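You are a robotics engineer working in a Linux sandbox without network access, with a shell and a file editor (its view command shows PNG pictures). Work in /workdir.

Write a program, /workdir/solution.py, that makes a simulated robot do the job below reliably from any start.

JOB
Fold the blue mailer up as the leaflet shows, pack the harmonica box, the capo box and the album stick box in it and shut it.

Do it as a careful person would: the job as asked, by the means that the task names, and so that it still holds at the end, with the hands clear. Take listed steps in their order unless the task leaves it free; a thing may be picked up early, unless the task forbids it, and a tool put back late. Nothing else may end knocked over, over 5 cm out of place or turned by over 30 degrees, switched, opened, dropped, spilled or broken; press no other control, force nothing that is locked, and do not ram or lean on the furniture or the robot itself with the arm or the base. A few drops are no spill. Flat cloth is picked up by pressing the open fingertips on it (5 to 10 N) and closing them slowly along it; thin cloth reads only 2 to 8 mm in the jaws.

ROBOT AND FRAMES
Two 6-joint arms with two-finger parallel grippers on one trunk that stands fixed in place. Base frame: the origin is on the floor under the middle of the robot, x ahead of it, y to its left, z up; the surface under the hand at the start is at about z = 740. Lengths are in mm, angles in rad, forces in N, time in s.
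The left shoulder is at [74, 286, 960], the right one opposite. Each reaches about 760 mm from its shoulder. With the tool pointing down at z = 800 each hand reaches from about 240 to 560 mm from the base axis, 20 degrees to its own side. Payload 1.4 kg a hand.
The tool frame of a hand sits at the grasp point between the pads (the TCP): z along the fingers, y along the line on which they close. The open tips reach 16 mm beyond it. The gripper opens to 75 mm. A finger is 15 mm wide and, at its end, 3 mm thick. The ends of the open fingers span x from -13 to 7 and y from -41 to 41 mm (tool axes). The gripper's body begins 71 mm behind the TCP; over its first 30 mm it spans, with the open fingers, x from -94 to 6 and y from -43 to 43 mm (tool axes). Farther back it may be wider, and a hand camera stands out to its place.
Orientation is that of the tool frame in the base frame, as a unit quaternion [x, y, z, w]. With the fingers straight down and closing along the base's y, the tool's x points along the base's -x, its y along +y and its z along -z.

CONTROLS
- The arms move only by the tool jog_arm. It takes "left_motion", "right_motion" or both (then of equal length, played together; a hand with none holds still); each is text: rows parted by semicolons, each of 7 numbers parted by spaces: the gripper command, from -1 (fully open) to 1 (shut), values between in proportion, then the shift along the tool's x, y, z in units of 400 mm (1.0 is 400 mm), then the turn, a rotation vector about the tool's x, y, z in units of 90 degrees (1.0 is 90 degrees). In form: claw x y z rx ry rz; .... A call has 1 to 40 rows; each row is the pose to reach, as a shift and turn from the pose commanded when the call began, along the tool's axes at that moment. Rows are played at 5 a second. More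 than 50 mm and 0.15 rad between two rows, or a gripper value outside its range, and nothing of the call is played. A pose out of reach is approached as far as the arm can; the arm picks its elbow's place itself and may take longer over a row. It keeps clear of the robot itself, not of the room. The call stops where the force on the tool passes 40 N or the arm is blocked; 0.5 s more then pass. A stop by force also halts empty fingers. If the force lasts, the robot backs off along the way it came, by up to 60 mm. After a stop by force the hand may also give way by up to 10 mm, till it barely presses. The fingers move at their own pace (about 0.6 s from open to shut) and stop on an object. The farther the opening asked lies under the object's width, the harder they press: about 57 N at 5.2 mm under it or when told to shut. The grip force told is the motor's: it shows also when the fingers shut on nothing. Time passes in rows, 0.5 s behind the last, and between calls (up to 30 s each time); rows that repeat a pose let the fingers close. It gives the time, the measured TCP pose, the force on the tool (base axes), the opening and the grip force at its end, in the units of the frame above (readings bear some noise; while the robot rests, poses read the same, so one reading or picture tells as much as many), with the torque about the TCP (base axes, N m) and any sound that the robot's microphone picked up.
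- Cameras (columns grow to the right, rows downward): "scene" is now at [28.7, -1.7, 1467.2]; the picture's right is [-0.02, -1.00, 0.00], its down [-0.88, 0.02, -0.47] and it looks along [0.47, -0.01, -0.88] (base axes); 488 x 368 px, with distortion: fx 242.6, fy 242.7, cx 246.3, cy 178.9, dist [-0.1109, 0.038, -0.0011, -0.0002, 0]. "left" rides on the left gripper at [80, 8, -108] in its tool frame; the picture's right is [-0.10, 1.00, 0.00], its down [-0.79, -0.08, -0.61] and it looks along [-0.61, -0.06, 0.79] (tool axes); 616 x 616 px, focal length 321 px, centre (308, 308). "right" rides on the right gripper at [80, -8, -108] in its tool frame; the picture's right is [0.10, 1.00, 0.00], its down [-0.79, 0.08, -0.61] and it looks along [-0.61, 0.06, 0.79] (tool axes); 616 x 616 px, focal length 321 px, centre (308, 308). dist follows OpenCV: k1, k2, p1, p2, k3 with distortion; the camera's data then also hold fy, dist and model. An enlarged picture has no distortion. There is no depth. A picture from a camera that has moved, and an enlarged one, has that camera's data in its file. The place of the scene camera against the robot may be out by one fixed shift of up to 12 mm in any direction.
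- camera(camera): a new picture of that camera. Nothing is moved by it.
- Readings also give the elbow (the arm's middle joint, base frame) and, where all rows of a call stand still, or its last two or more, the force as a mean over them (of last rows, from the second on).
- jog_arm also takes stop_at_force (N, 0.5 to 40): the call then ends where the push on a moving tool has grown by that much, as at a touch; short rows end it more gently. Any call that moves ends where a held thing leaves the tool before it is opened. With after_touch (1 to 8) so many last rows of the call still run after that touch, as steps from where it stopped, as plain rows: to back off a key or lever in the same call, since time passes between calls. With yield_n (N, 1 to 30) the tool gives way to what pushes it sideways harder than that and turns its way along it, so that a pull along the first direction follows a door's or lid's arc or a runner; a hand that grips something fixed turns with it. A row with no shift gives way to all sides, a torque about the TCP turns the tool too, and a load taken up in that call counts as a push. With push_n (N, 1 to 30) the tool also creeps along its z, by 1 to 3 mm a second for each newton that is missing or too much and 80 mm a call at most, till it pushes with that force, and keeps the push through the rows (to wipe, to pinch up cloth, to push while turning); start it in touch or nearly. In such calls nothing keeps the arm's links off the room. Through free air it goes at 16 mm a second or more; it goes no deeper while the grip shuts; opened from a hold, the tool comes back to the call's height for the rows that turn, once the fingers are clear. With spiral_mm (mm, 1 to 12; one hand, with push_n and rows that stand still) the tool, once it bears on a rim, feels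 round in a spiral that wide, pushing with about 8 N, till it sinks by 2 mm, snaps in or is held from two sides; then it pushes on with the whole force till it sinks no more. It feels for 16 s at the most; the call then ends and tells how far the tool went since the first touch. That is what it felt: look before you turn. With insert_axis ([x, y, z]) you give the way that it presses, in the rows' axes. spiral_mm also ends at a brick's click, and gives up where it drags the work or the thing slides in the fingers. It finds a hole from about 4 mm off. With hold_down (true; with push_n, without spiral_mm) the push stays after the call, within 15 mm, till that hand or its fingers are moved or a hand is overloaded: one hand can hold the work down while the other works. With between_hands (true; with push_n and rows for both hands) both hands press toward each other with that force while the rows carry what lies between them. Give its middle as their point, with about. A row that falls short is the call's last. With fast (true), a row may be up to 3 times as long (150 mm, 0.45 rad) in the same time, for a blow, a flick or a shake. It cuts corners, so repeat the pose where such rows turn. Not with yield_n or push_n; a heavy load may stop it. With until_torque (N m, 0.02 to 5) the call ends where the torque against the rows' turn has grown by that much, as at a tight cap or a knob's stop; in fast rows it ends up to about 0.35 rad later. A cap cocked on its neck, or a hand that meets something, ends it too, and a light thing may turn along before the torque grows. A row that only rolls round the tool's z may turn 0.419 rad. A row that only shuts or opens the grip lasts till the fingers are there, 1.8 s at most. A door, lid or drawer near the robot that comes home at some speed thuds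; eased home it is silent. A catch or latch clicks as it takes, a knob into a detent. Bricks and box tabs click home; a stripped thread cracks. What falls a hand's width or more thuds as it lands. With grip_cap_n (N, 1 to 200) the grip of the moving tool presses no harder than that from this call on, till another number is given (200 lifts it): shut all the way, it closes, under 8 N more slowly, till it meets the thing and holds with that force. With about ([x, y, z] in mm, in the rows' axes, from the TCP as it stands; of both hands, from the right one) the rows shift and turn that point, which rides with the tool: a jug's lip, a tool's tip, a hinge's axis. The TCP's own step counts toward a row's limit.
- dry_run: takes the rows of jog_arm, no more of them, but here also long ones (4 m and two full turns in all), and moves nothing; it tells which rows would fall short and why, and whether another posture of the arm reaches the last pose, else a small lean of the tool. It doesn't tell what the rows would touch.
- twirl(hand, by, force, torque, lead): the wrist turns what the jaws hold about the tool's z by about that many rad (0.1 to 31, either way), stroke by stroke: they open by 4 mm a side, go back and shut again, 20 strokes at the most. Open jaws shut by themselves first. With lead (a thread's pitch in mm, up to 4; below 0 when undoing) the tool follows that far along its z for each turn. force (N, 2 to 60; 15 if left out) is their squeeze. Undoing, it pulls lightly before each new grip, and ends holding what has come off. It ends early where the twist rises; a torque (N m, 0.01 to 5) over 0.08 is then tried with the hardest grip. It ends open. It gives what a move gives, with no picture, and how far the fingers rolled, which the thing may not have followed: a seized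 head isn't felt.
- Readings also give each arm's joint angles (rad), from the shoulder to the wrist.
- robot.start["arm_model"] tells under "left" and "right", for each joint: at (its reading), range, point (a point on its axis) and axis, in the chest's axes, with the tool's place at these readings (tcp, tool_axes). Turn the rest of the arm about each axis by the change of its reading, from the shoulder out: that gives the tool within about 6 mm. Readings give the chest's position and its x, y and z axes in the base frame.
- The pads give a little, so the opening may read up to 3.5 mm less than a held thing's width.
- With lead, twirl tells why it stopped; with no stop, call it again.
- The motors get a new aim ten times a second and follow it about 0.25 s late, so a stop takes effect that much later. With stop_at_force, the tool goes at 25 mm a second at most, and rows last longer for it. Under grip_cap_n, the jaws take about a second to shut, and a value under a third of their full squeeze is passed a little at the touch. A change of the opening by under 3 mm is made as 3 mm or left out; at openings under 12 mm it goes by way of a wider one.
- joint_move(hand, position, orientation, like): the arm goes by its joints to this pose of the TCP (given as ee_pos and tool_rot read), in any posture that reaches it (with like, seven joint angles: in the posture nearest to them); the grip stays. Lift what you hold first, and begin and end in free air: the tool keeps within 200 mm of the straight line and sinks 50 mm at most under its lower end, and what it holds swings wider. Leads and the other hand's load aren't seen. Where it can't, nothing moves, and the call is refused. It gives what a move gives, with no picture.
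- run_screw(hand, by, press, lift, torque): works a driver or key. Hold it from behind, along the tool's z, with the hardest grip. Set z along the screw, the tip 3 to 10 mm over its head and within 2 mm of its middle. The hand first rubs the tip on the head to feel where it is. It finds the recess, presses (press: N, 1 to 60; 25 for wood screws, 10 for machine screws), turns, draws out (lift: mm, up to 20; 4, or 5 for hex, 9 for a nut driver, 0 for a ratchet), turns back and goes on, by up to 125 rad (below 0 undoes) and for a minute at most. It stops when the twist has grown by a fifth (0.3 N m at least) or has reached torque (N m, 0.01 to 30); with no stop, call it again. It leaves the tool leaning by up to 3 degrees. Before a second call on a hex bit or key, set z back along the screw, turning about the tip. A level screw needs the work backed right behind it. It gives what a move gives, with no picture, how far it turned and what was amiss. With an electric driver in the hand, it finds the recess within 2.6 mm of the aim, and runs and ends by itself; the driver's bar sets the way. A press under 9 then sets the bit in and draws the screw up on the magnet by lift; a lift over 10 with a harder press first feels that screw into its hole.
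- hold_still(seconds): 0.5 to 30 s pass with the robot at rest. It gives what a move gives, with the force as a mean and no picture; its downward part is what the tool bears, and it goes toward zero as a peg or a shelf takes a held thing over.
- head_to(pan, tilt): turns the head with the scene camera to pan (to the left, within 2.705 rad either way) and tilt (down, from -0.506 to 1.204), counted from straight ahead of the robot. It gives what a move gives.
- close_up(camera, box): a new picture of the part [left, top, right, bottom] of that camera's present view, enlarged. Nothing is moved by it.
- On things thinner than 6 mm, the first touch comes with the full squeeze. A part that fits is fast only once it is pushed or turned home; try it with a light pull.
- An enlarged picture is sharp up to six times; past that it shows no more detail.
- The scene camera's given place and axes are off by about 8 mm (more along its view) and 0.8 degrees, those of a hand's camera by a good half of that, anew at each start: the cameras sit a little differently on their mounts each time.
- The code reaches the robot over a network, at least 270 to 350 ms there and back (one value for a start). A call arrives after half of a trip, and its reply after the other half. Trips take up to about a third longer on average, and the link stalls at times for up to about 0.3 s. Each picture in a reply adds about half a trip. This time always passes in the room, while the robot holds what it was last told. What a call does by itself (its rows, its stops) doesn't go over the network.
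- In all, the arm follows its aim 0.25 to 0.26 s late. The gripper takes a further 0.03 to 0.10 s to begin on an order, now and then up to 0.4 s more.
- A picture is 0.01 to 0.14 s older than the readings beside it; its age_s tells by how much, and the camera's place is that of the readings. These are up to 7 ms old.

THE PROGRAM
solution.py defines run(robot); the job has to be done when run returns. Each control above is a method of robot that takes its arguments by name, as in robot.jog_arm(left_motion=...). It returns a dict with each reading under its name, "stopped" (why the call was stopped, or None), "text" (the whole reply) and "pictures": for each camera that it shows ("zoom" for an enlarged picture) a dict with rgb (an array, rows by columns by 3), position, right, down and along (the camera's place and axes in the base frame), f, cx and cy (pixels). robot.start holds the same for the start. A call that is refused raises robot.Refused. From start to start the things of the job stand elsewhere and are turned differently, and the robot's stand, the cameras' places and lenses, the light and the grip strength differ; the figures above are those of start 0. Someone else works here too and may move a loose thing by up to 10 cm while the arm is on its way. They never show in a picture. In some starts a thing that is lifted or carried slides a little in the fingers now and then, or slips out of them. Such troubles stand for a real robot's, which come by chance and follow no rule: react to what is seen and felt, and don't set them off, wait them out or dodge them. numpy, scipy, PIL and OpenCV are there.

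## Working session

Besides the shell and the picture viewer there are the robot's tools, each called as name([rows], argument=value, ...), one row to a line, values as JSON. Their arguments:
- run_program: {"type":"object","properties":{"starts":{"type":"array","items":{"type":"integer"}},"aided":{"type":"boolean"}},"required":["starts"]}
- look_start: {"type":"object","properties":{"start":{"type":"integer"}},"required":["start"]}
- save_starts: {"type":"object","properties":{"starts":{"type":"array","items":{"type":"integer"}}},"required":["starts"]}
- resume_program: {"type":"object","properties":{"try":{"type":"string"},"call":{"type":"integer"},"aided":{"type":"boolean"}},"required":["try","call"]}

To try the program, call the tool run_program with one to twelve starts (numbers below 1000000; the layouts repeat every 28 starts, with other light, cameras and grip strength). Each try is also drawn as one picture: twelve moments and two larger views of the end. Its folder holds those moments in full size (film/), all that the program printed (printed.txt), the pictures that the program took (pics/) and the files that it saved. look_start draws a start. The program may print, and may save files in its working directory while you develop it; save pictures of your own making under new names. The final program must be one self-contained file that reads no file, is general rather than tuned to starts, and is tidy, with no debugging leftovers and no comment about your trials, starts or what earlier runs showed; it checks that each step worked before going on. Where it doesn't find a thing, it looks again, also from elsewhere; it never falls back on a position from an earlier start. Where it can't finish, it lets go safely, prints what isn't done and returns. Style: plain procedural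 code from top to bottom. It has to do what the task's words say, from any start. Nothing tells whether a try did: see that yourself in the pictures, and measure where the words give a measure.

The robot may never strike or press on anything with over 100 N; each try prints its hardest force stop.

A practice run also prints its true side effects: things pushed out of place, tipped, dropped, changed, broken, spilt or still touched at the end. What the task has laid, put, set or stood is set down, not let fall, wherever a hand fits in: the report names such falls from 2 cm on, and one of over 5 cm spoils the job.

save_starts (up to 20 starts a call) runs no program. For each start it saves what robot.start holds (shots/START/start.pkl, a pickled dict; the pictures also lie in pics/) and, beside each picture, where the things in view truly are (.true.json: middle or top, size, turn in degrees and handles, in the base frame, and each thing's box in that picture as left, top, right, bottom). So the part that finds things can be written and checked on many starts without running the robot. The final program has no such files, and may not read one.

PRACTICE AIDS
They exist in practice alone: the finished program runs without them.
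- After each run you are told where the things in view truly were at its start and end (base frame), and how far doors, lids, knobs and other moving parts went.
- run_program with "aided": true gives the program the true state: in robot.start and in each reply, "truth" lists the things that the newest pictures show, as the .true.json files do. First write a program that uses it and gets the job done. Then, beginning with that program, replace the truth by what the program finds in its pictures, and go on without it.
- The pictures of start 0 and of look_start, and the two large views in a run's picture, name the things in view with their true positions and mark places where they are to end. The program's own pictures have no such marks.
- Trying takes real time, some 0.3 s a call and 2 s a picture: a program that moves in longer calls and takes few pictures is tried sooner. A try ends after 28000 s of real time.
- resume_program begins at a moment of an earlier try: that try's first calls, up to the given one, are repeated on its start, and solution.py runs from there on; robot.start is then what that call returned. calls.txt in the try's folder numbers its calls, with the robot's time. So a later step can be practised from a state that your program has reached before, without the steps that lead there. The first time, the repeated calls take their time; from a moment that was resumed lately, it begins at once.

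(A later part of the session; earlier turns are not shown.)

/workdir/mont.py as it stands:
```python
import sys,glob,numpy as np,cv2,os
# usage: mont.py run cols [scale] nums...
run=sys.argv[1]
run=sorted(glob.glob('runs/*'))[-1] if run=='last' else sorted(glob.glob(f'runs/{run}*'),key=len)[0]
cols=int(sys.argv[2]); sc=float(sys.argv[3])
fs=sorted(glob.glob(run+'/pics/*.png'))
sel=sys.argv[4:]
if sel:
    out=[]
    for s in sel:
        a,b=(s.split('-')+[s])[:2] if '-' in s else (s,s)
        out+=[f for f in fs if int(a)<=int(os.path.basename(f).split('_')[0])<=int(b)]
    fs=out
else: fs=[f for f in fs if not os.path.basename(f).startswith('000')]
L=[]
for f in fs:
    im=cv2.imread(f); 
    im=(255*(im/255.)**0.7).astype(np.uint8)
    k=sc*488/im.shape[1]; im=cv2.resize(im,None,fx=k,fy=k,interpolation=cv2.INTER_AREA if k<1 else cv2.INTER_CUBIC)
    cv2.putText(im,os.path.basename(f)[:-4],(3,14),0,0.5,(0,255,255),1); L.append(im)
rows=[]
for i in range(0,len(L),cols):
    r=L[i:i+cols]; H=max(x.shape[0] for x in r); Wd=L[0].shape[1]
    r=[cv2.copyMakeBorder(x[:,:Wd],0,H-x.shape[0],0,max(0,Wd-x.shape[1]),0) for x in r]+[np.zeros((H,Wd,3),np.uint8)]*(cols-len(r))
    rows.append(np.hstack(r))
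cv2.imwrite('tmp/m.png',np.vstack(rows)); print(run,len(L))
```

```bash
cd /workdir && sed -n '285,372p' runs/074_start137/calls.txt | awk '{printf "%s:%s:%s  ", $1,$2,substr($4,1,5)} END{print ""}'; python3 mont.py 074_start137 3 0.9 274 291 305 330 345 364 367 383 413
```

```text
285:685.5:jog_a  286:689.3:hold_  287:692.5:jog_a  288:692.8:close  289:697.0:jog_a  290:698.6:jog_a  291:700.1:jog_a  292:701.5:jog_a  293:702.9:jog_a  294:704.3:jog_a  295:705.7:jog_a  296:707.3:jog_a  297:708.5:jog_a  298:712.4:hold_  299:718.0:jog_a  300:720.0:jog_a  301:728.0:jog_a  302:728.2:close  303:736.9:jog_a  304:738.7:jog_a  305:740.1:jog_a  306:742.5:jog_a  307:743.8:jog_a  308:745.9:jog_a  309:747.3:jog_a  310:748.9:jog_a  311:751.1:jog_a  312:752.1:jog_a  313:755.7:jog_a  314:757.2:jog_a  315:758.8:jog_a  316:760.2:jog_a  317:762.0:jog_a  318:763.5:jog_a  319:768.8:jog_a  320:769.1:close  321:770.1:close  322:773.5:head_  323:773.8:camer  324:774.2:close  325:777.8:head_  326:778.1:camer  327:778.5:close  328:781.8:head_  329:782.1:camer  330:782.5:close  331:783.6:close  332:786.8:head_  333:787.1:camer  334:787.6:close  335:791.1:head_  336:791.4:camer  337:791.9:close  338:795.1:head_  339:795.4:camer  340:799.9:jog_a  341:806.0:jog_a  342:807.6:jog_a  343:809.0:jog_a  344:810.4:jog_a  345:811.8:jog_a  346:813.2:jog_a  347:814.6:jog_a  348:816.1:jog_a  349:817.5:jog_a  350:819.9:jog_a  351:823.1:jog_a  352:824.7:jog_a  353:826.2:jog_a  354:827.6:jog_a  355:829.0:jog_a  356:830.4:jog_a  357:831.8:jog_a  358:833.4:jog_a  359:835.1:jog_a  360:836.3:jog_a  361:837.5:jog_a  362:838.7:jog_a  363:839.9:jog_a  364:848.7:hold_  365:854.6:jog_a  366:857.0:jog_a  367:863.5:jog_a  368:863.8:close  369:865.1:close  370:868.5:head_  371:868.8:camer  372:869.2:close  
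runs/074_start137 9
```

View /workdir/tmp/m.png

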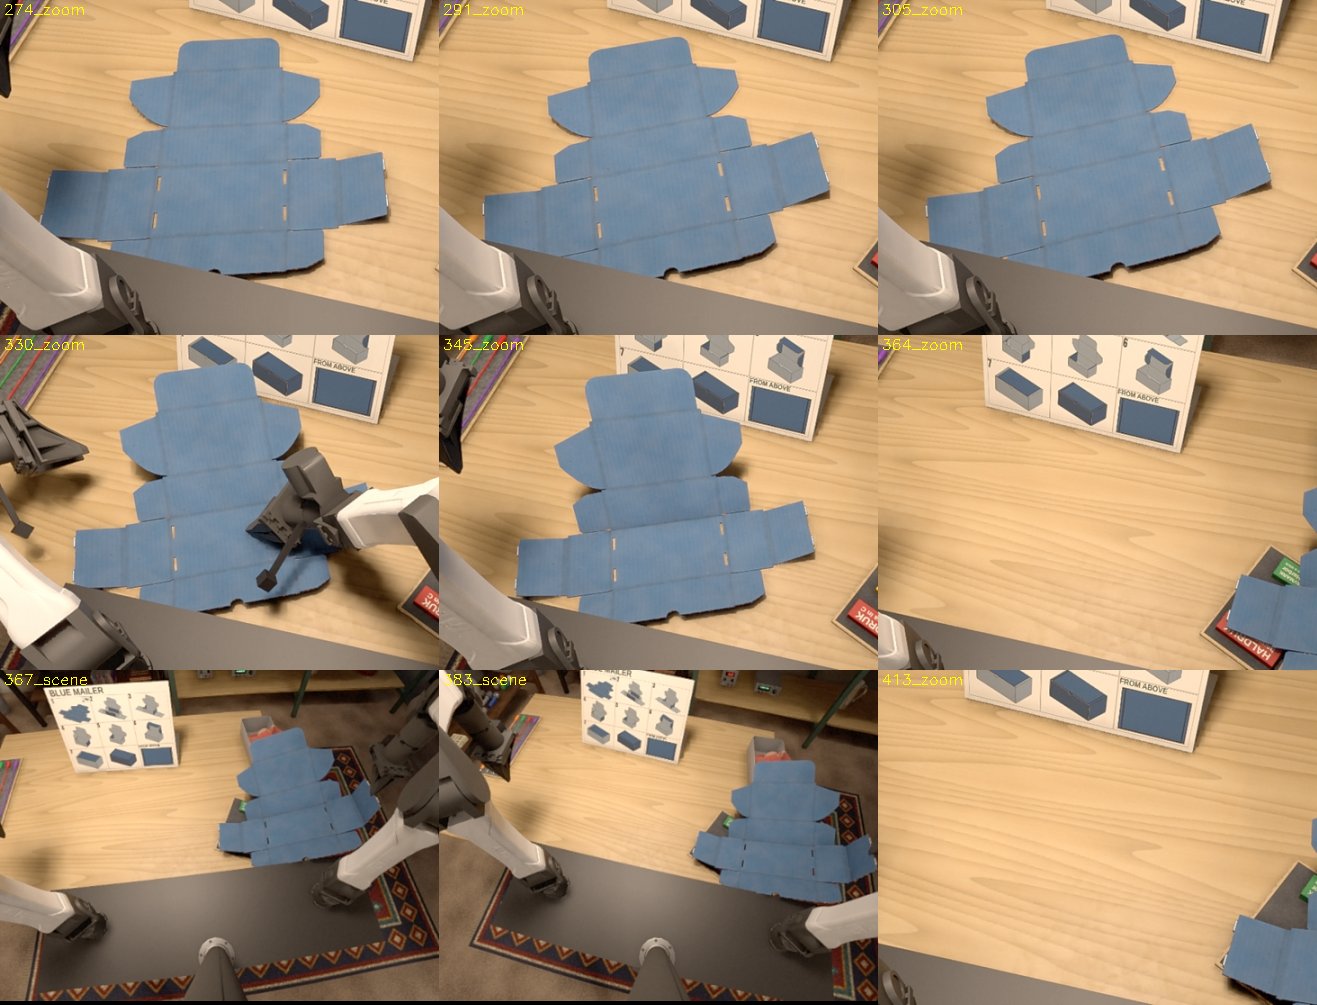

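```bash
cd /workdir && python3 mont.py 074_start117 4 0.7 237 258 285 289 290 304 332 335 336 348 375 379 380 395 421 425
```

```text
runs/074_start117 16
```

View /workdir/tmp/m.png

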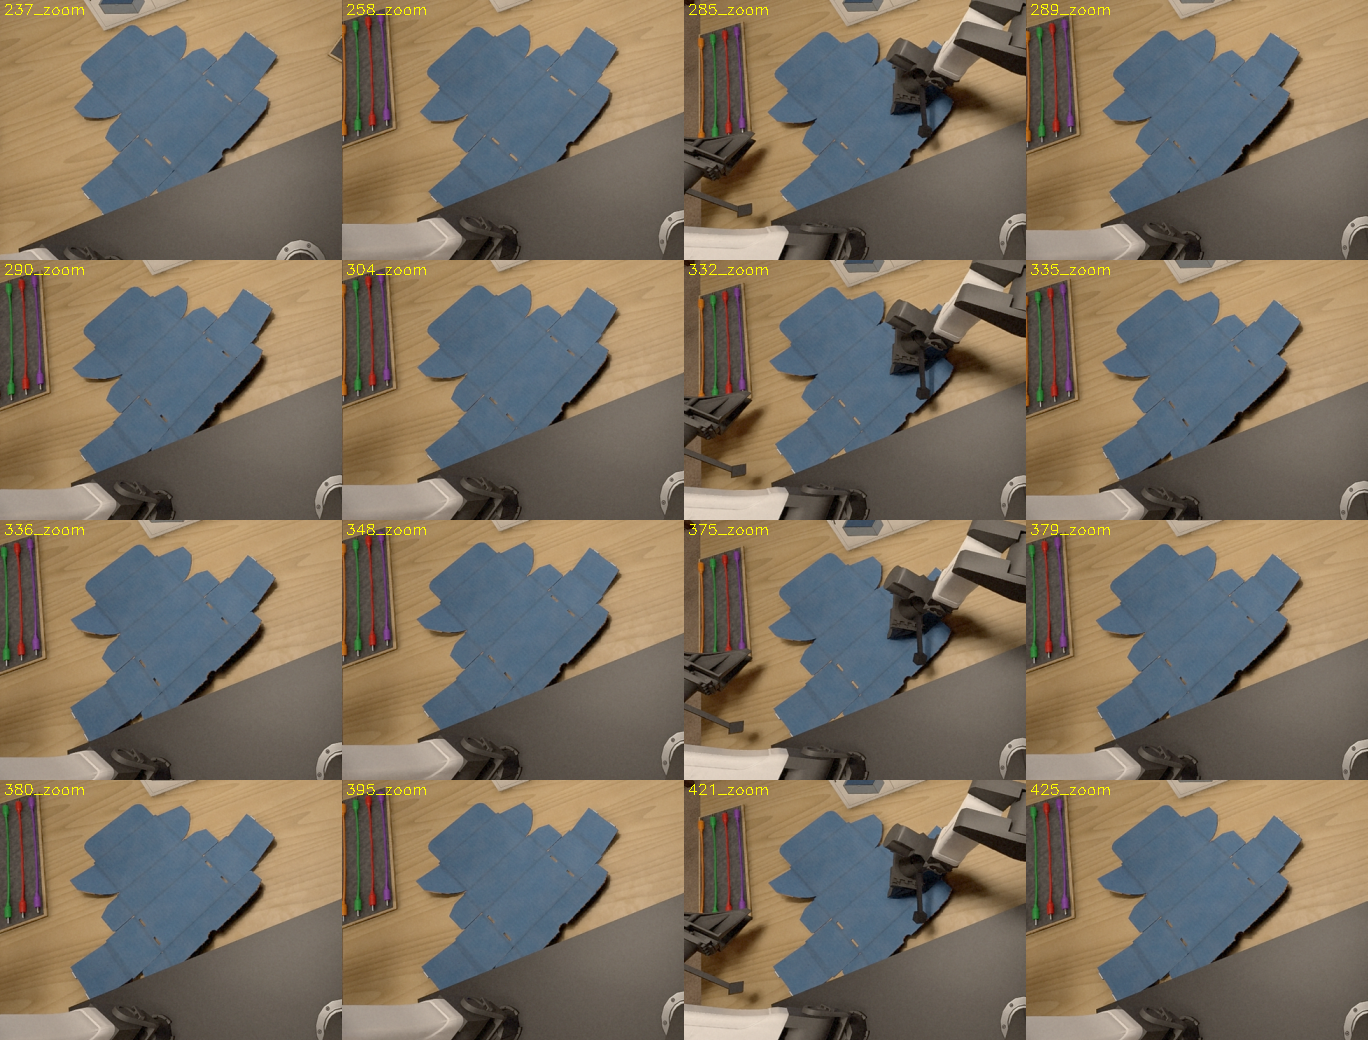

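```bash
cd /workdir && python3 mont.py 074_start115 4 0.7 701 743 749 767 769 784 788 802 810 816 819 832 834 850 851 856 && cp tmp/m.png tmp/m1.png && python3 mont.py 074_start151 4 0.7 482 507 514 536 593 594 595 598
```

```text
runs/074_start115 16
runs/074_start151 8
```

View /workdir/tmp/m1.png

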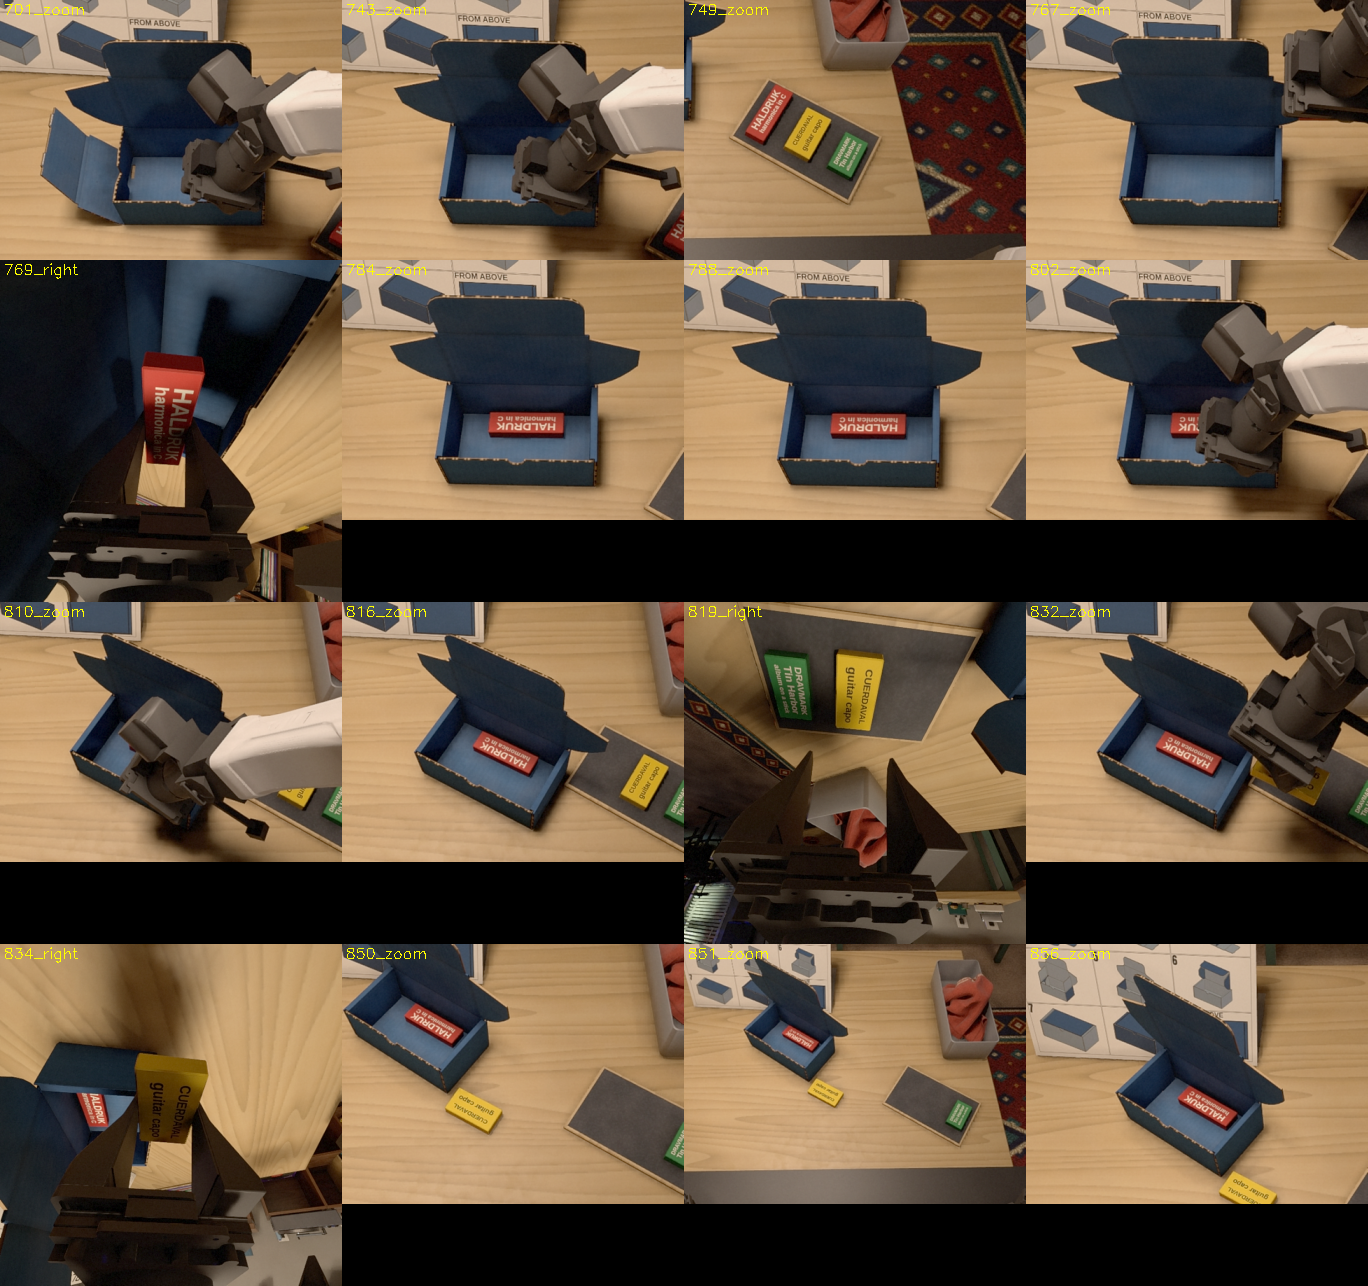

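View /workdir/tmp/m.png

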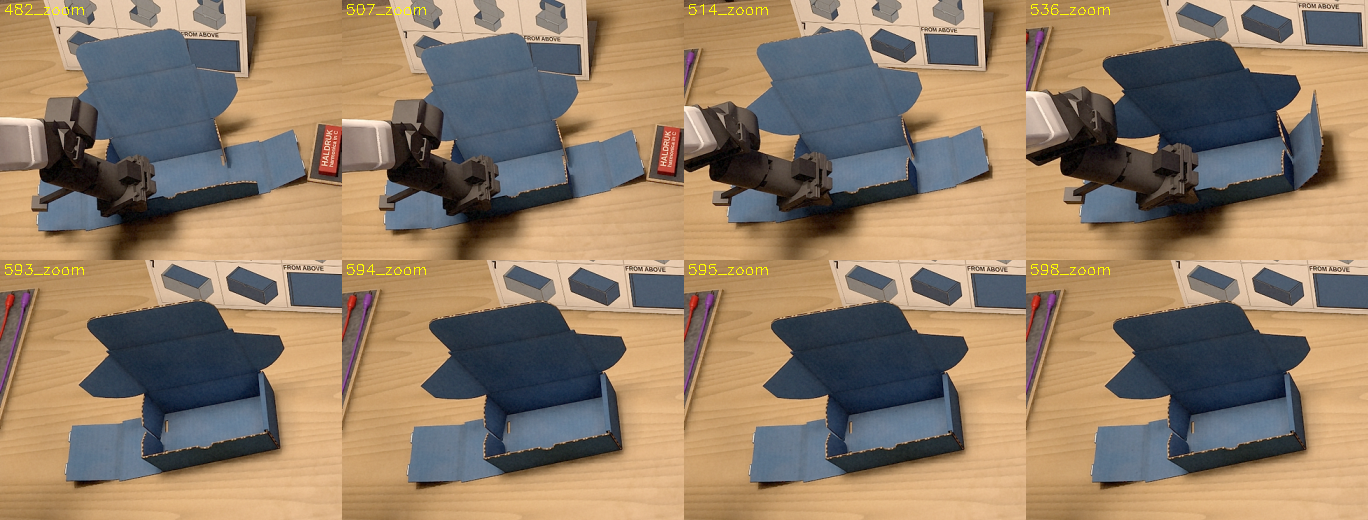

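```bash
cd /workdir && cat src/e_pack.py
```

```text
# ---------------------------------------------------------------- packing

SIZES = {"harmonica": (108, 34, 17), "capo": (85, 45, 16), "album stick": (70, 40, 16)}
# Where each box comes down (u, v), the tilt that keeps the hand off the lid and the front wall there,
# and how far it is then drawn to the left, out of the way of the lid's wing.
BERTHS = {"harmonica": (0, 30, 21, 0), "capo": (-39, -14, -6, 0), "album stick": (47, -13, -4, 8)}
CUBE = np.array([(x, y, z) for x in (-0.5, 0.5) for y in (-0.5, 0.5) for z in (-0.5, 0.5)])
COMPASS = np.array([(cos(angle), sin(angle)) for angle in range(0, 360, 10)]).T
BOARD = 7  # about how high over the table the boxes lie
GENTLE = 25  # N with which a box is gripped
OVER_WING = 180  # height at which a held box passes over the lid's wing


def coloured(view, name):
    """Where a picture has the colour of a box: red, yellow or green."""
    logs = np.log(cv2.GaussianBlur(view["rgb"].astype(np.float32), (0, 0), 0.8) + 4)
    red, yellow = logs[..., 0] - logs[..., 1], logs[..., 1] - logs[..., 2]
    hue = yellow - 1.6 * red
    hue -= np.median(np.r_[hue[(red > 0.1) & (np.abs(hue) < 0.5)], 0])
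    return {"harmonica": (red > 0.7) & (hue < -0.8), "capo": (hue > 0.42) & (red > 0.05) & (yellow > 0.7),
            "album stick": (red < -0.12) & (yellow > 0.2)}[name]


def patches(mask, scale):
    """The outlines of the patches of a mask that are large enough for a box, at `scale` pixels a mm."""
    mask = grown(mask, -1)
    mask = grown(grown(mask, 2 + int(3 * scale)), -1 - int(3 * scale))
    outlines = cv2.findContours(mask.astype(np.uint8), cv2.RETR_EXTERNAL, cv2.CHAIN_APPROX_NONE)[0]
    return [outline[:, 0] + 0.5 for outline in outlines if cv2.contourArea(outline) > 500 * scale ** 2]


def fit_box(view, outline, size, posed, guess, spread):
    """The values for which `posed` gives the middle and axes of a box with this outline, and the misfit in pixels."""
    reaches = (outline @ COMPASS).max(0) + 0.5

    def gaps(values):
        middle, box = posed(values)
        gap = (project(view, middle + CUBE * size @ box.T) @ COMPASS).max(0) - reaches
        return np.r_[gap - np.clip(gap.mean(), -2, 2), (values - guess) / spread]

    fit = least_squares(gaps, guess, loss="soft_l1", x_scale=spread, max_nfev=25)
    return fit.x, np.abs(fit.fun[:len(reaches)]).mean()


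def lying_box(view, name, near):
    """The place, heading and size of a box that lies in this picture, flat or on its side; None if it is not there."""
    length, width, height = SIZES[name]
    scale = view["f"] / ((near - view["at"]) @ view["axes"][:, 2])
    found = [(2.5, None)]
    for outline in patches(coloured(view, name), scale):
        rays = np.column_stack([(outline - [view["cx"], view["cy"]]) / view["f"], np.ones(len(outline))]) @ view["axes"].T
        spots = view["at"] + rays * (TABLE + 16 - view["at"][2]) / np.minimum(rays[:, 2:], -0.05)
        (x, y), sides, angle = cv2.minAreaRect(spots[:, :2].astype(np.float32))
        if 0.7 * length < max(sides) < 1.6 * length:
            for size, doubt in (((length, width, height), 0), ((length, height, width), 0.7)):
                def posed(values):
                    return np.r_[values[:2], TABLE + BOARD + size[2] / 2], turn(UP, values[2])

                values, misfit = fit_box(view, outline, size, posed,
                                         np.array([x, y, angle + 90 * (sides[0] < sides[1])]), np.full(3, 50.0))
                found.append((misfit / scale + doubt, {"middle": posed(values)[0], "heading": values[2], "size": size}))
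    return min(found, key=lambda entry: entry[0])[1]


def search_table(name):
    """Look for a box all over the table that the right hand reaches."""
    for x, y, half in ((380, -270, 250), (380, 60, 250), (300, -400, 150), (500, -400, 150), (300, -150, 150), (500, -150, 150)):
        middle = np.array([x, y, TABLE])
        box = lying_box(scene_view(middle + 2 * half * CUBE * [0.8, 1, 0]), name, middle)
        if box is not None:
            return box
    return None


def on_box(box, way, height=0.0):
    """The open jaws round a lying box, with their tips this high above what it lies on."""
    turned, tilt, pitch = way
    tool = turn(UP, box["heading"] + turned) @ np.diag([1.0, -1, -1]) @ turn([1, 0, 0], tilt) @ turn([0, 1, 0], -pitch)
    grip = box["size"][1] + 16.0 - abs(tilt) / 3
    tips = box["middle"] + UP * (height - box["size"][2] / 2 + 6 * abs(sin(pitch)) + grip / 2 * abs(sin(tilt)))
    return tips - tool @ TIP, tool, grip, np.zeros(3)


def way_to_take(box):
    """From which end and with what tilt and pitch the right hand gets at a box best."""
    ways = np.array([(turned, tilt, pitch) for turned in (0, 180) for tilt in (0, -6, 6, -12, 12) for pitch in range(-20, 31, 5)])
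    spares = [room_of_arm("right", *map(np.array, zip(*(on_box(box, way, height)[:2] for way in ways))), 60, -2)
              for height in (0, 70)]
    return ways[(3 * np.minimum(np.min(spares, axis=0), 8) - np.abs(ways - [0, 0, 15]) @ [0, 1.5, 0.5]).argmax()]


def sight_box(name, box):
    """Bring the right hand over a box; gives the box as the hand's camera sees it and the way to take it."""
    for height in (110, 70, 70, 70):
        way, expected = way_to_take(box), box["middle"]
        go_to(right=on_box(box, way, height))
        settle("right", within=4)
        seen = lying_box(hand_view("right"), name, expected)
        if seen is None:
            return None
        seen["heading"] += 180 * round((box["heading"] - seen["heading"]) / 180)
        if height < 100 and np.linalg.norm(seen["middle"] - expected) < 15 and abs(seen["heading"] - box["heading"]) < 15:
            return seen, way
        box = seen
    return None


def holds(box):
    return -5 < opening("right") - box["size"][1] < 3


def pick_box(box, way):
    """Take a box by its long sides and lift it; notes its place in the jaws and tells whether it is held."""
    move(right=on_box(box, way, box["size"][2] + 8))
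    settle("right", within=1.5)
    move(right=[on_box(box, way), (None, None, None, -4 * UP)], step=8, rest=3)
    move(right=(*raised(on_box(box, way), -np.clip(lack("right")[2], -9, 9))[:3], -UP))
    move(right=(None, None, 0.0), rest=8, grip_cap_n=GENTLE)
    STATE["set down at"] = aim("right")
    if not holds(box):
        move(right=(None, None, box["size"][1] + 16.0), rest=4)
    move(right=[raised((*STATE["set down at"], None), height) for height in (20, OVER_WING)], step=25)
    p, tool, _, _ = on_box(box, way)
    x, _, z = (box["middle"] - p) @ tool
    box["held"] = np.array([x, z, way[2]])
    return holds(box)


def see_in_jaws(name, box):
    """Measure how far a box has slid or swung in the jaws."""
    view, (p, tool) = hand_view("right"), pose("right")

    def posed(values):
        return p + tool @ [values[0], 0, values[1]], tool @ turn([0, 1, 0], values[2])

    middle, held = posed(box["held"])
    mask = coloured(view, name) & hull_mask(view, middle + CUBE * np.add(box["size"], [30, 2, 20]) @ held.T)
    fits = [fit_box(view, outline, box["size"], posed, box["held"], np.array([4.0, 2, 4])) for outline in patches(mask, 2.3)]
    box["held"] = min([(box["held"], 6.5), *fits], key=lambda fit: fit[1] + 0.12 * np.abs(fit[0] - box["held"]).sum())[0]


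def in_berth(name, box, height=0.0, grip=0.0, drawn=False):
    """The right hand with the middle of a held box this high over where it would rest, on the line along which it goes in."""
    u, v, tilt, draw = BERTHS[name]
    u -= draw * drawn
    x, z, pitch = box["held"]
    tool = at((0, 0, 0), (0, tilt, np.clip(pitch, 13, 22)))[1]
    rests = CARD + (box["size"][1] * abs(sin(tilt)) + box["size"][2] * cos(tilt)) / 2
    middle = place([np.interp(height, [110, OVER_WING], [u, 175]),
                    v - np.clip(height - 10, 0, 70) * max(sin(tilt), 0), rests + height])
    return middle - tool @ [x, 0, z], tool, grip, np.zeros(3)


def spare_for_packing(poses, name, box):
    """What taking a box from where it lies and putting it into its berth leave to spare."""
    way = [in_berth(name, dict(box, held=(0, 10, 15)), height) for height in (0, 40, 110, OVER_WING)]
    spares = [reach_to_spare(poses, right=way)]
    for p, tool, grip, _ in way[:2]:
        moved, turns = carried(poses, p)
        _, centres, radii = hand_balls("right", moved[:, 0], turns @ tool, grip)
        spares.append(off_lid(poses, centres[:, -3:], radii[-3:] - 4))
    taking = way_to_take(box)
    for p, tool, grip, _ in (on_box(box, taking, height) for height in (0, 45, 90, 135)):
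        spares.append(off_lid(poses, *hand_balls("right", p[None], tool[None], grip)[1:]) - 8)
    return np.min(spares, axis=0)


def place_box(name, box):
    """Carry a held box over its berth, set it down there and let go."""
    go_to(right=in_berth(name, box, OVER_WING))
    before = STATE["mailer"]
    look()
    if far_from(before, 25):
        go_to(right=in_berth(name, box, OVER_WING))
    insist("right", in_berth(name, box, 110), step=25)
    see_in_jaws(name, box)
    # A box that hangs askew meets the floor with one end, and swings level in the eased grip.
    askew = box["size"][0] / 2 * abs(sin(box["held"][2] - np.clip(box["held"][2], 13, 22)))
    for height in (85 + askew, 25 + askew, 8 + askew):
        insist("right", in_berth(name, box, height), step=12)
        settle("right", within=1.5 + height / 20, tries=2)
    if holds(box):
        insist("right", [in_berth(name, box, 8 + askew), in_berth(name, box), (None, None, None, -3 * UP)],
               step=4, rest=4, grip_cap_n=9)
        insist("right", [in_berth(name, box), in_berth(name, box, 1, 0, True)], step=2, rest=3)
    wide = box["size"][1] + 7.0
    move(right=(None, None, wide, np.zeros(3)), rest=4, grip_cap_n=200)
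    move(right=[in_berth(name, box, height, wide, True) for height in (10, 25, 80, 110)], step=12, rest=0)
    move(right=in_berth(name, box, OVER_WING, wide), rest=0)


def unpacked():
    """The boxes that the scene camera does not see in the mailer."""
    mouth = place([(-95, -58, 75), (95, -58, 75), (95, 58, 75), (-95, 58, 75)])
    view = scene_view(mouth)
    inside = hull_mask(view, mouth)
    return [name for name in SIZES if (grown(coloured(view, name), -1) & inside).sum() < 0.015 * inside.sum()]
```

```bash
cd /workdir && sed -n '750,800p' runs/074_start115/calls.txt | awk '{printf "%s:%s:%s  ", $1,$2,substr($4,1,5)} END{print ""}'; cat runs/074_start115/pics/832_zoom.json | tr -d ' \n'; echo; cat runs/074_start115/pics/834_right.json | tr -d ' \n'; echo;  cat runs/074_start115/pics/769_right.json | tr -d ' \n'; echo; grep -h -B0 "STOP" runs/072_*/out.txt | sed 's/^\[[0-9]*\]//' | cut -c1-70 | sed 's/[0-9]\+/N/g' | sort | uniq -c | sort -rn
```

```text
750:1732.2:jog_a  751:1734.6:jog_a  752:1739.7:jog_a  753:1740.0:close  754:1744.6:jog_a  755:1746.0:jog_a  756:1746.3:camer  757:1747.8:jog_a  758:1749.3:jog_a  759:1749.7:camer  760:1751.5:jog_a  761:1753.0:jog_a  762:1754.5:jog_a  763:1755.9:jog_a  764:1758.2:jog_a  765:1759.7:jog_a  766:1763.3:jog_a  767:1766.2:jog_a  768:1770.3:jog_a  769:1770.7:close  770:1774.1:jog_a  771:1774.5:camer  772:1776.3:jog_a  773:1777.8:jog_a  774:1779.2:jog_a  775:1781.5:jog_a  776:1783.0:jog_a  777:1784.4:jog_a  778:1786.1:jog_a  779:1787.8:jog_a  780:1789.2:jog_a  781:1791.9:jog_a  782:1793.8:jog_a  783:1795.8:jog_a  784:1799.1:jog_a  785:1801.4:jog_a  786:1805.7:jog_a  787:1806.0:close  788:1806.7:close  789:1808.2:close  790:1808.7:close  791:1809.2:close  792:1809.7:close  793:1811.6:close  794:1812.3:close  795:1813.0:close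  796:1813.7:close  797:1814.2:close  798:1814.7:close  799:1815.3:close  800:1817.0:close  
{"position":[22.9,-1.0,1462.6],"right":[-0.0154,-0.9999,0.0],"down":[-0.9121,0.014,-0.4098],"along":[0.4097,-0.0063,-0.9122],"f":682.2,"cx":253.5,"cy":257.9,"age_s":0.053}
{"position":[363.1,-23.6,958.2],"right":[-0.9121,0.4033,0.0734],"down":[0.3114,0.565,0.7641],"along":[0.2667,0.7198,-0.6409],"f":320.7,"cx":308.0,"cy":308.0,"age_s":0.054}
{"position":[438.3,-17.2,954.9],"right":[-0.9359,-0.0983,-0.3383],"down":[-0.316,0.6586,0.6829],"along":[0.1557,0.7461,-0.6474],"f":320.7,"cx":308.0,"cy":308.0,"age_s":0.036}
    109 --
     52    >> STOP stopped in row N (right hand): the held thing left the tool
     39    >> STOP stopped in row N (left hand): the held thing left the tool;
      7    >> STOP stopped in row N (right hand): the arm was blocked; the co
      4    >> STOP stopped in row N (right hand): the arm was blocked; the com
      3    >> STOP stopped in row N (right hand): the force on the tool passed
      2    >> STOP stopped in row N (left hand): the held thing left the tool
      2    >> STOP stopped in row N (left hand): the force on the tool passed 
      1    >> STOP stopped in row N (left hand): the force on the tool passed
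```

```bash
cd /workdir && python3 mont.py 074_start115 3 0.95 816 832 834 850 856 872; ls runs/074_start115/film; sed -n 1,200p src/bb_look.py
```

```text
runs/074_start115 6
00_0s.png
01_44s.png
02_108s.png
03_160s.png
04_272s.png
05_423s.png
06_659s.png
07_864s.png
08_1070s.png
09_1257s.png
10_1551s.png
11_1824s.png


# ---------------------------------------------------------------- seeing how far the mailer is folded

def cut_edges(name):
    """For each edge of a panel's outline, whether it is cut and not a crease."""
    outline = np.array(PANELS[name][3], float)
    cut = np.ones(len(outline), bool)
    for other, (parent, crease, out, _) in PANELS.items():
        if parent is not None and name in (parent, other):
            on = np.abs((outline - crease) @ out) < 2.8
            cut &= ~(on & np.roll(on, -1))
    return cut


CUT = {name: cut_edges(name) for name in PANELS}
FACES = {name: np.array([[(u, v, h) for u, v in panel[3]] for h in (-CARD / 2, CARD / 2)]) for name, panel in PANELS.items()}


def fold(name):
    return STATE["folds"].get(name, 0.0)


def tucked_in(name):
    """Whether a panel has gone inside others."""
    if name.endswith("ear"):
        return fold(name.split()[0] + " top") > 80
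    return (name.endswith("wing") or name == "flap") and fold("lid") > 80


def corners():
    """The corners of all panels in the mailer's frame."""
    return np.vstack([folded(name, FACES[name][0], STATE["folds"]) for name in PANELS])


def fixed_point(pixels):
    return np.round(np.clip(pixels - 0.5, -2000, 2000) * 16).astype(np.int32)


def paint(view):
    """How blue the picture would be with the mailer at its pose and folds."""
    drawn = []
    for name in PANELS:
        if not tucked_in(name):
            faces = place(folded(name, FACES[name], STATE["folds"]))
            far = np.linalg.norm(faces.mean(1) - view["at"], axis=1)
            drawn.append((far[0] + 500 * (faces[..., 2].max() < TABLE + 8), name, faces, far.argmin()))
    image = np.zeros(view["rgb"].shape[:2], np.uint8)
    for _, name, faces, near in sorted(drawn, key=lambda entry: -entry[0]):
        pixels = fixed_point(project(view, faces.reshape(-1, 3))).reshape(2, -1, 2)
        for k, cut in enumerate(CUT[name]):
            quad = pixels[[0, 0, 1, 1], np.array([k, k + 1, k + 1, k]) % len(CUT[name])]
            cv2.fillConvexPoly(image, quad, 30 if cut else 255, cv2.LINE_AA, 4)
        cv2.fillConvexPoly(image, pixels[near], 255, cv2.LINE_AA, 4)
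    return image.astype(np.float32) / 255


def arm_balls(hand, q, grip):
    """Centres and radii of balls that cover an arm from its shoulder to the fingertips."""
    p, tool, points, directions = true_chain(hand, q)
    wrist, half = p + tool @ WRIST, grip / 2
    rods = [(points[1], points[2], 50), (points[2], points[3], 58), (points[3], wrist, 40),
            (wrist, wrist - SIDE_OF[hand] * 70 * directions[4], 40), (wrist, p + tool @ [-44, 0, -100], 36)]
    parts = [([0, 0, -128], [80, 0, -128], 10), ([92, -8, -125], [92, 8, -125], 23)]
    for s in (-1, 1):
        tip = [1, s * (half + 1), 12]
        parts += [(tip, [0, s * (half + 14), -62], 9), (tip, [-70, s * (half + 12), -62], 9),
                  ([-22, s * (half + 8), -36], [-30, s * (half + 10), -62], 18), ([-6, s * 38, -79], [-84, s * 38, -79], 22)]
    rods += [(p + tool @ a, p + tool @ b, radius) for a, b, radius in parts]
    balls = np.array([(*(a + (b - a) * share), radius) for a, b, radius in rods
                      for share in np.linspace(0, 1, 2 + int(1.5 * np.linalg.norm(b - a) / radius))])
    return balls[:, :3], balls[:, 3]


def clear_of_arms(view):
    """1 where the picture shows no arm, else 0."""
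    mask = np.ones(view["rgb"].shape[:2], np.float32)
    for hand in HANDS:
        centres, radii = arm_balls(hand, joints(hand), opening(hand))
        depths = (centres - view["at"]) @ view["axes"][:, 2]
        for pixel, radius, depth in zip(fixed_point(project(view, centres)), radii, depths):
            if depth > 40:
                cv2.circle(mask, pixel.tolist(), int(16 * (radius + 7) * view["f"] / depth), 0, -1, shift=4)
    return mask


def card_in(view):
    """How much like the blue card each pixel of a scene picture is, and where that can be trusted."""
    size, (low, high) = view["rgb"].shape[1::-1], STATE["tones"]
    rays = np.dstack([*np.meshgrid(*((np.arange(n) + 0.5 - view[c]) / view["f"] for n, c in zip(size, ("cx", "cy")))),
                      np.ones(size[::-1])])
    pixels = project(STATE["behind"], view["at"] + 700 * rays.reshape(-1, 3) @ view["axes"].T).reshape(*size[::-1], 2)
    behind = cv2.remap(STATE["behind"]["blue"], pixels.astype(np.float32) - 0.5, None, cv2.INTER_LINEAR, borderValue=1)
    low = np.maximum(low, behind + 0.03)
    likeness = np.clip((blueness(view["rgb"]) - low) / np.maximum(high - low, 0.05), 0, 1)
    # Next to bright wood, shaded card looks smaller than it is; the red alone tells how they mix at an edge.
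    red, window = cv2.GaussianBlur(view["rgb"][..., 0].astype(np.float32), (0, 0), 0.8), np.ones((5, 5))
    least, most = (part(likeness.astype(np.float32), window) for part in (cv2.erode, cv2.dilate))
    share = (cv2.dilate(red, window) - red + 2) / (cv2.morphologyEx(red, cv2.MORPH_GRADIENT, window) + 4)
    trusted = (clear_of_arms(view) * (high - low > 0.06)).astype(np.float32)
    trusted[hull_mask(view, [(x, y, PLATE_TOP) for x in (0, PLATE_FRONT + 6) for y in (-500, 500)])] = 0
    if STATE.get("packing"):
        trusted[hull_mask(view, place([(u, v, z) for u in (-88, 88) for v in (-40, 55) for z in (12, 24)]))] = 0
    return least + (most - least) * share, trusted


def fit_mailer(view, ranges, slack):
    """Fit the pose and the folds named in `ranges` to a picture; gives the mismatch in mm along the outline.

    Each range is (lowest, highest) angle to be tried; `slack` is how many mm the pose may be off.
    """
    seen, weight = card_in(view)
    scale = view["f"] / np.linalg.norm(place([0, 0, 0]) - view["at"])
    expected = np.r_[STATE["mailer"], [fold(name) for name in ranges]]
    limits = np.reshape(list(ranges.values()), (-1, 2))
    spread = np.r_[slack, slack, slack / 2, (limits[:, 1] - limits[:, 0]) / 2]

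    def gaps(values, blur):
        STATE["mailer"] = values[:3]
        STATE["folds"].update(zip(ranges, values[3:]))
        picture = cv2.GaussianBlur((paint(view) - seen) * weight, (0, 0), blur * scale)[::2, ::2].ravel() / scale
        return np.r_[picture, (values - expected) / spread]

    def refine(values, blurs):
        for blur in blurs:
            steps = np.diag(np.r_[0.7, 0.7, 0.4, np.ones(len(ranges))])
            slopes = np.array([(gaps(values + d, blur) - gaps(values - d, blur)) / (2 * d.sum()) for d in steps])
            values = values - np.clip(np.linalg.solve(slopes @ slopes.T, slopes @ gaps(values, blur)), -spread, spread)
            values[3:] = np.clip(values[3:], limits[:, 0] - 6, limits[:, 1] + 6)
        return values

    def scan(values, blur):
        for k, (low, high) in enumerate(ranges.values(), 3):
            trials = np.tile(values, (2 + int((high - low) / 3), 1))
            trials[:, k] = np.linspace(low, high, len(trials))
            values = min([values, *trials], key=lambda trial: (gaps(trial, blur) ** 2).sum())
        return values

    values = refine(scan(expected, 3), (max(slack / 3, 3), max(slack / 5, 2.5), 2))
    gaps(refine(scan(values, 1.5), (1.5, 1, 1)), 1)
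    model = paint(view)
    rim = cv2.morphologyEx(model, cv2.MORPH_GRADIENT, np.ones((3, 3))) * weight
    wrong = cv2.erode((np.abs(model - seen) > 0.6) * weight, np.ones((3, 3)))
    return 2 * wrong.sum() / (rim.sum() + 1) / scale


def search_mailer(view):
    """Set the mailer's pose to where its shape best covers the blue, within 13 cm and 30 degrees."""
    seen, weight = card_in(view)
    evidence, start = (2 * seen - 1) * weight, STATE["mailer"]
    for reach, step, twist in ((120, 30, 12), (20, 10, 5)):
        def cover(pose):
            STATE["mailer"] = pose
            return (paint(view) * evidence).sum()

        shifts = np.arange(-reach, reach + 1, step)
        start = max((start + (x, y, twist * k) for x in shifts for y in shifts for k in range(-2, 3)), key=cover)
    STATE["mailer"] = start


def loose(name):
    """Whether a fold has been begun and may still move."""
    if name in ("front", "back"):
        return fold(name) > 5 and min(fold(side + " top") for side in HANDS) < 80
    if name.split()[-1] in ("outer", "top", "inner"):
        return fold(name) > 5 and fold(name.split()[0] + " top") < 80
    return fold(name) < 80 if name == "lid" else fold(name) > 5 and not tucked_in(name)


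def view_of_mailer(margin):
    points = place(corners())
    return scene_view(np.vstack([points + (x * margin, y * margin, 0) for x in (-1, 1) for y in (-1, 1)]))


def look(*doubtful):
    """See where the mailer is and how it is folded; the `doubtful` folds may lie anywhere up to a little past their aim."""
    walls = {"back": 22, "front": 16, "lid": 7}
    plays = {name: walls.get(name, 6) for name in PANELS if loose(name)}
    ranges = {name: (fold(name) - play, fold(name) + play) for name, play in plays.items()}
    ranges.update({name: (-5, fold(name) + 25) for name in doubtful})
    before = STATE["mailer"], dict(STATE["folds"])

    def fits(margin=150):
        STATE["mailer"], STATE["folds"] = before[0], dict(before[1])
        view = view_of_mailer(margin)
        if margin > 50:
            search_mailer(view)
        if fit_mailer(view, ranges, 12) < 2.5:
            STATE["folds"].update({name: before[1][name] for name in plays if name not in (*walls, *doubtful)})
            return True
        STATE["mailer"], STATE["folds"] = before[0], dict(before[1])
        return False

    if not fits(35):
        park(*(hand for hand in HANDS if not STATE[hand]["force"].any()))
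        if not looking_round(fits):
            raise Trouble("the mailer is not seen as it should be")
```

View /workdir/tmp/m.png

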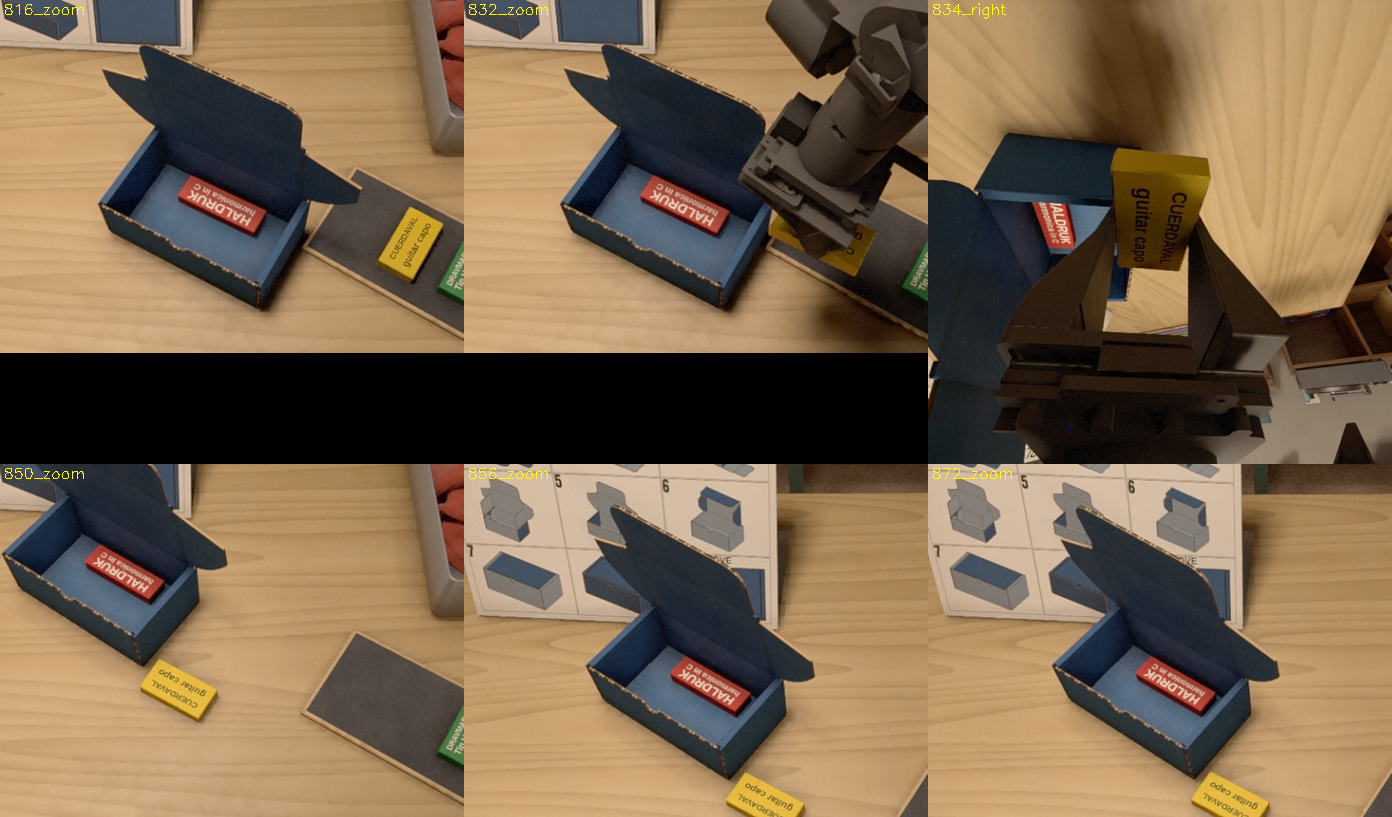

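```bash
cd /workdir && grep -h "STOP.*left the tool" runs/072_*/out.txt | cut -c1-260 | sed 's/^\[[0-9]*\]//' | sed 's/[0-9]\+/N/g' | sort | uniq -c | sort -rn | head; python3 - <<'E'
import glob,re,collections
C=collections.Counter()
for f in sorted(glob.glob('runs/07[23]_*/out.txt')):
    cur=None; L=open(f).read().split('\n'); start=0
    for i,l in enumerate(L):
        m=re.match(r'\[(\d+)\] == (\w+)',l)
        if m: cur=m.group(2); start=int(m.group(1))
        m=re.match(r'\[(\d+)\]   end (\w+)',l)
        if m: cur='after '+m.group(2); start=int(m.group(1))
        m=re.match(r'\[(\d+)\].*STOP stopped in row (\d+) \((\w+) hand\): (.{20})',l)
        if m: C[(cur,m.group(4),int(m.group(1))-start if cur.startswith('after') else '',m.group(2))]+=1
for k,v in sorted(C.items(),key=str): print(v,k)
E
grep -h -A2 -B2 "STOP.*left the tool" runs/072_start43/out.txt | cut -c1-330 | head -12
```

```text
     52    >> STOP stopped in row N (right hand): the held thing left the tool; the commanded pose is now the measured one
     41    >> STOP stopped in row N (left hand): the held thing left the tool; the commanded pose is now the measured one
1 ('loosen', 'the force on the too', '', '3')
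1 ('raise_front_wall', 'the force on the too', '', '6')
7 ('roll_side', 'the arm was blocked;', '', '10')
4 ('roll_side', 'the arm was blocked;', '', '6')
1 ('roll_side', 'the force on the too', '', '10')
1 ('roll_side', 'the force on the too', '', '2')
2 ('roll_side', 'the held thing left ', '', '1')
1 ('roll_side', 'the held thing left ', '', '11')
1 ('roll_side', 'the held thing left ', '', '12')
10 ('roll_side', 'the held thing left ', '', '2')
15 ('roll_side', 'the held thing left ', '', '3')
9 ('roll_side', 'the held thing left ', '', '4')
5 ('roll_side', 'the held thing left ', '', '5')
8 ('roll_side', 'the held thing left ', '', '6')
11 ('roll_side', 'the held thing left ', '', '7')
30 ('roll_side', 'the held thing left ', '', '8')
3 ('roll_side', 'the held thing left ', '', '9')
1 ('slide_flat', 'the force on the too', '', '3')
1 ('take_hold', 'the force on the too', '', '3')
[490] == roll_side right t=1116
[503]   >> stopped in row 4 (right hand): the held thing left the tool; the commanded pose is now the measured one
[503]   >> STOP stopped in row 4 (right hand): the held thing left the tool; the commanded pose is now the measured one
[515]   >> stopped in row 8 (right hand): the held thing left the tool; the commanded pose is now the measured one
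[515]   >> STOP stopped in row 8 (right hand): the held thing left the tool; the commanded pose is now the measured one
[517]   >> stopped in row 8 (right hand): the held thing left the tool; the commanded pose is now the measured one
[517]   >> STOP stopped in row 8 (right hand): the held thing left the tool; the commanded pose is now the measured one
[519]   >> heard: click, click
[527]   end roll_side  True  bw=88 fw=89 lbe=84 lfe=88 liw=22 llw=26 rfe=90 riw=90
--
[573] == roll_side left t=1311
[585]   >> stopped in row 2 (left hand): the held thing left the tool; the commanded pose is now the measured one
```

```bash
cd /workdir && awk '{d=$2-p; p=$2; if (NR>225 && NR<400) printf "%s%.1f ", (substr($4,1,1)=="j" && $4!="joint_move" ?"":substr($4,1,2) ":"), d; if ($4=="close_up" && NR>225 && NR<400) printf "[%d]\n",$1}' runs/074_start117/calls.txt; echo; echo 137; awk '{d=$2-p; p=$2; if (NR>255 && NR<325) printf "%s%.1f ", (substr($4,1,1)=="j" && $4!="joint_move" ?"":substr($4,1,2) ":"), d; if ($4=="close_up" && NR>255 && NR<325) printf "[%d]\n",$1}' runs/074_start137/calls.txt
```

```text
1.4 2.3 2.0 1.4 1.4 2.5 1.2 2.4 1.5 1.4 1.4 1.5 1.4 1.4 1.4 ho:3.9 3.2 cl:0.3 [243]
2.9 7.0 cl:0.3 [246]
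cl:1.0 [247]
7.3 1.6 1.4 1.5 1.4 1.4 1.5 1.4 2.0 1.4 1.3 2.2 5.5 cl:0.3 [261]
5.1 6.0 1.7 1.4 1.4 1.4 1.4 1.4 1.6 2.3 2.0 1.4 1.4 2.5 1.3 2.4 1.4 1.5 1.4 1.6 1.5 1.4 1.4 ho:3.8 3.3 cl:0.3 [287]
3.1 7.1 cl:0.3 [290]
cl:1.0 [291]
7.3 1.7 1.4 1.4 1.5 2.0 1.6 1.3 2.2 5.5 cl:0.4 [302]
4.8 5.5 1.6 1.4 1.5 1.5 1.4 1.4 2.2 2.1 1.4 1.4 1.4 2.4 1.3 2.4 1.4 1.4 1.4 1.5 1.4 1.6 1.5 ho:3.8 3.2 cl:0.3 [328]
2.9 6.2 cl:0.3 [331]
cl:1.0 [332]
cl:1.0 [333]
7.4 1.6 1.4 1.4 1.4 1.4 1.5 1.4 2.1 1.4 1.2 2.2 5.5 cl:0.3 [347]
4.7 5.5 1.6 1.4 1.4 1.5 1.4 1.4 1.4 2.2 2.0 1.4 2.5 1.2 2.4 1.4 1.4 1.4 1.7 1.4 1.4 1.4 ho:3.8 3.5 cl:0.3 [372]
2.8 6.3 cl:0.3 [375]
cl:1.0 [376]
7.5 1.6 1.5 1.4 1.4 1.4 1.4 1.5 2.0 1.5 1.2 2.2 5.6 cl:0.3 [390]
4.8 5.5 1.6 1.5 1.4 1.4 2.2 2.1 1.4 
137
1.4 1.4 1.4 2.0 1.5 1.2 2.2 6.1 cl:0.3 [264]
4.0 7.4 1.8 1.9 1.4 1.4 2.3 2.0 1.4 1.4 1.4 2.4 1.2 2.5 1.4 1.4 1.5 1.4 1.4 1.4 1.4 ho:3.8 3.2 cl:0.3 [288]
4.2 1.6 1.5 1.4 1.4 1.4 1.4 1.6 1.2 ho:3.9 5.6 2.0 8.0 cl:0.2 [302]
8.7 1.8 1.4 2.4 1.3 2.1 1.4 1.6 2.2 1.0 3.6 1.5 1.6 1.4 1.8 1.5 5.3 cl:0.3 [320]
cl:1.0 [321]
he:3.4 ca:0.3 cl:0.4 [324]
```

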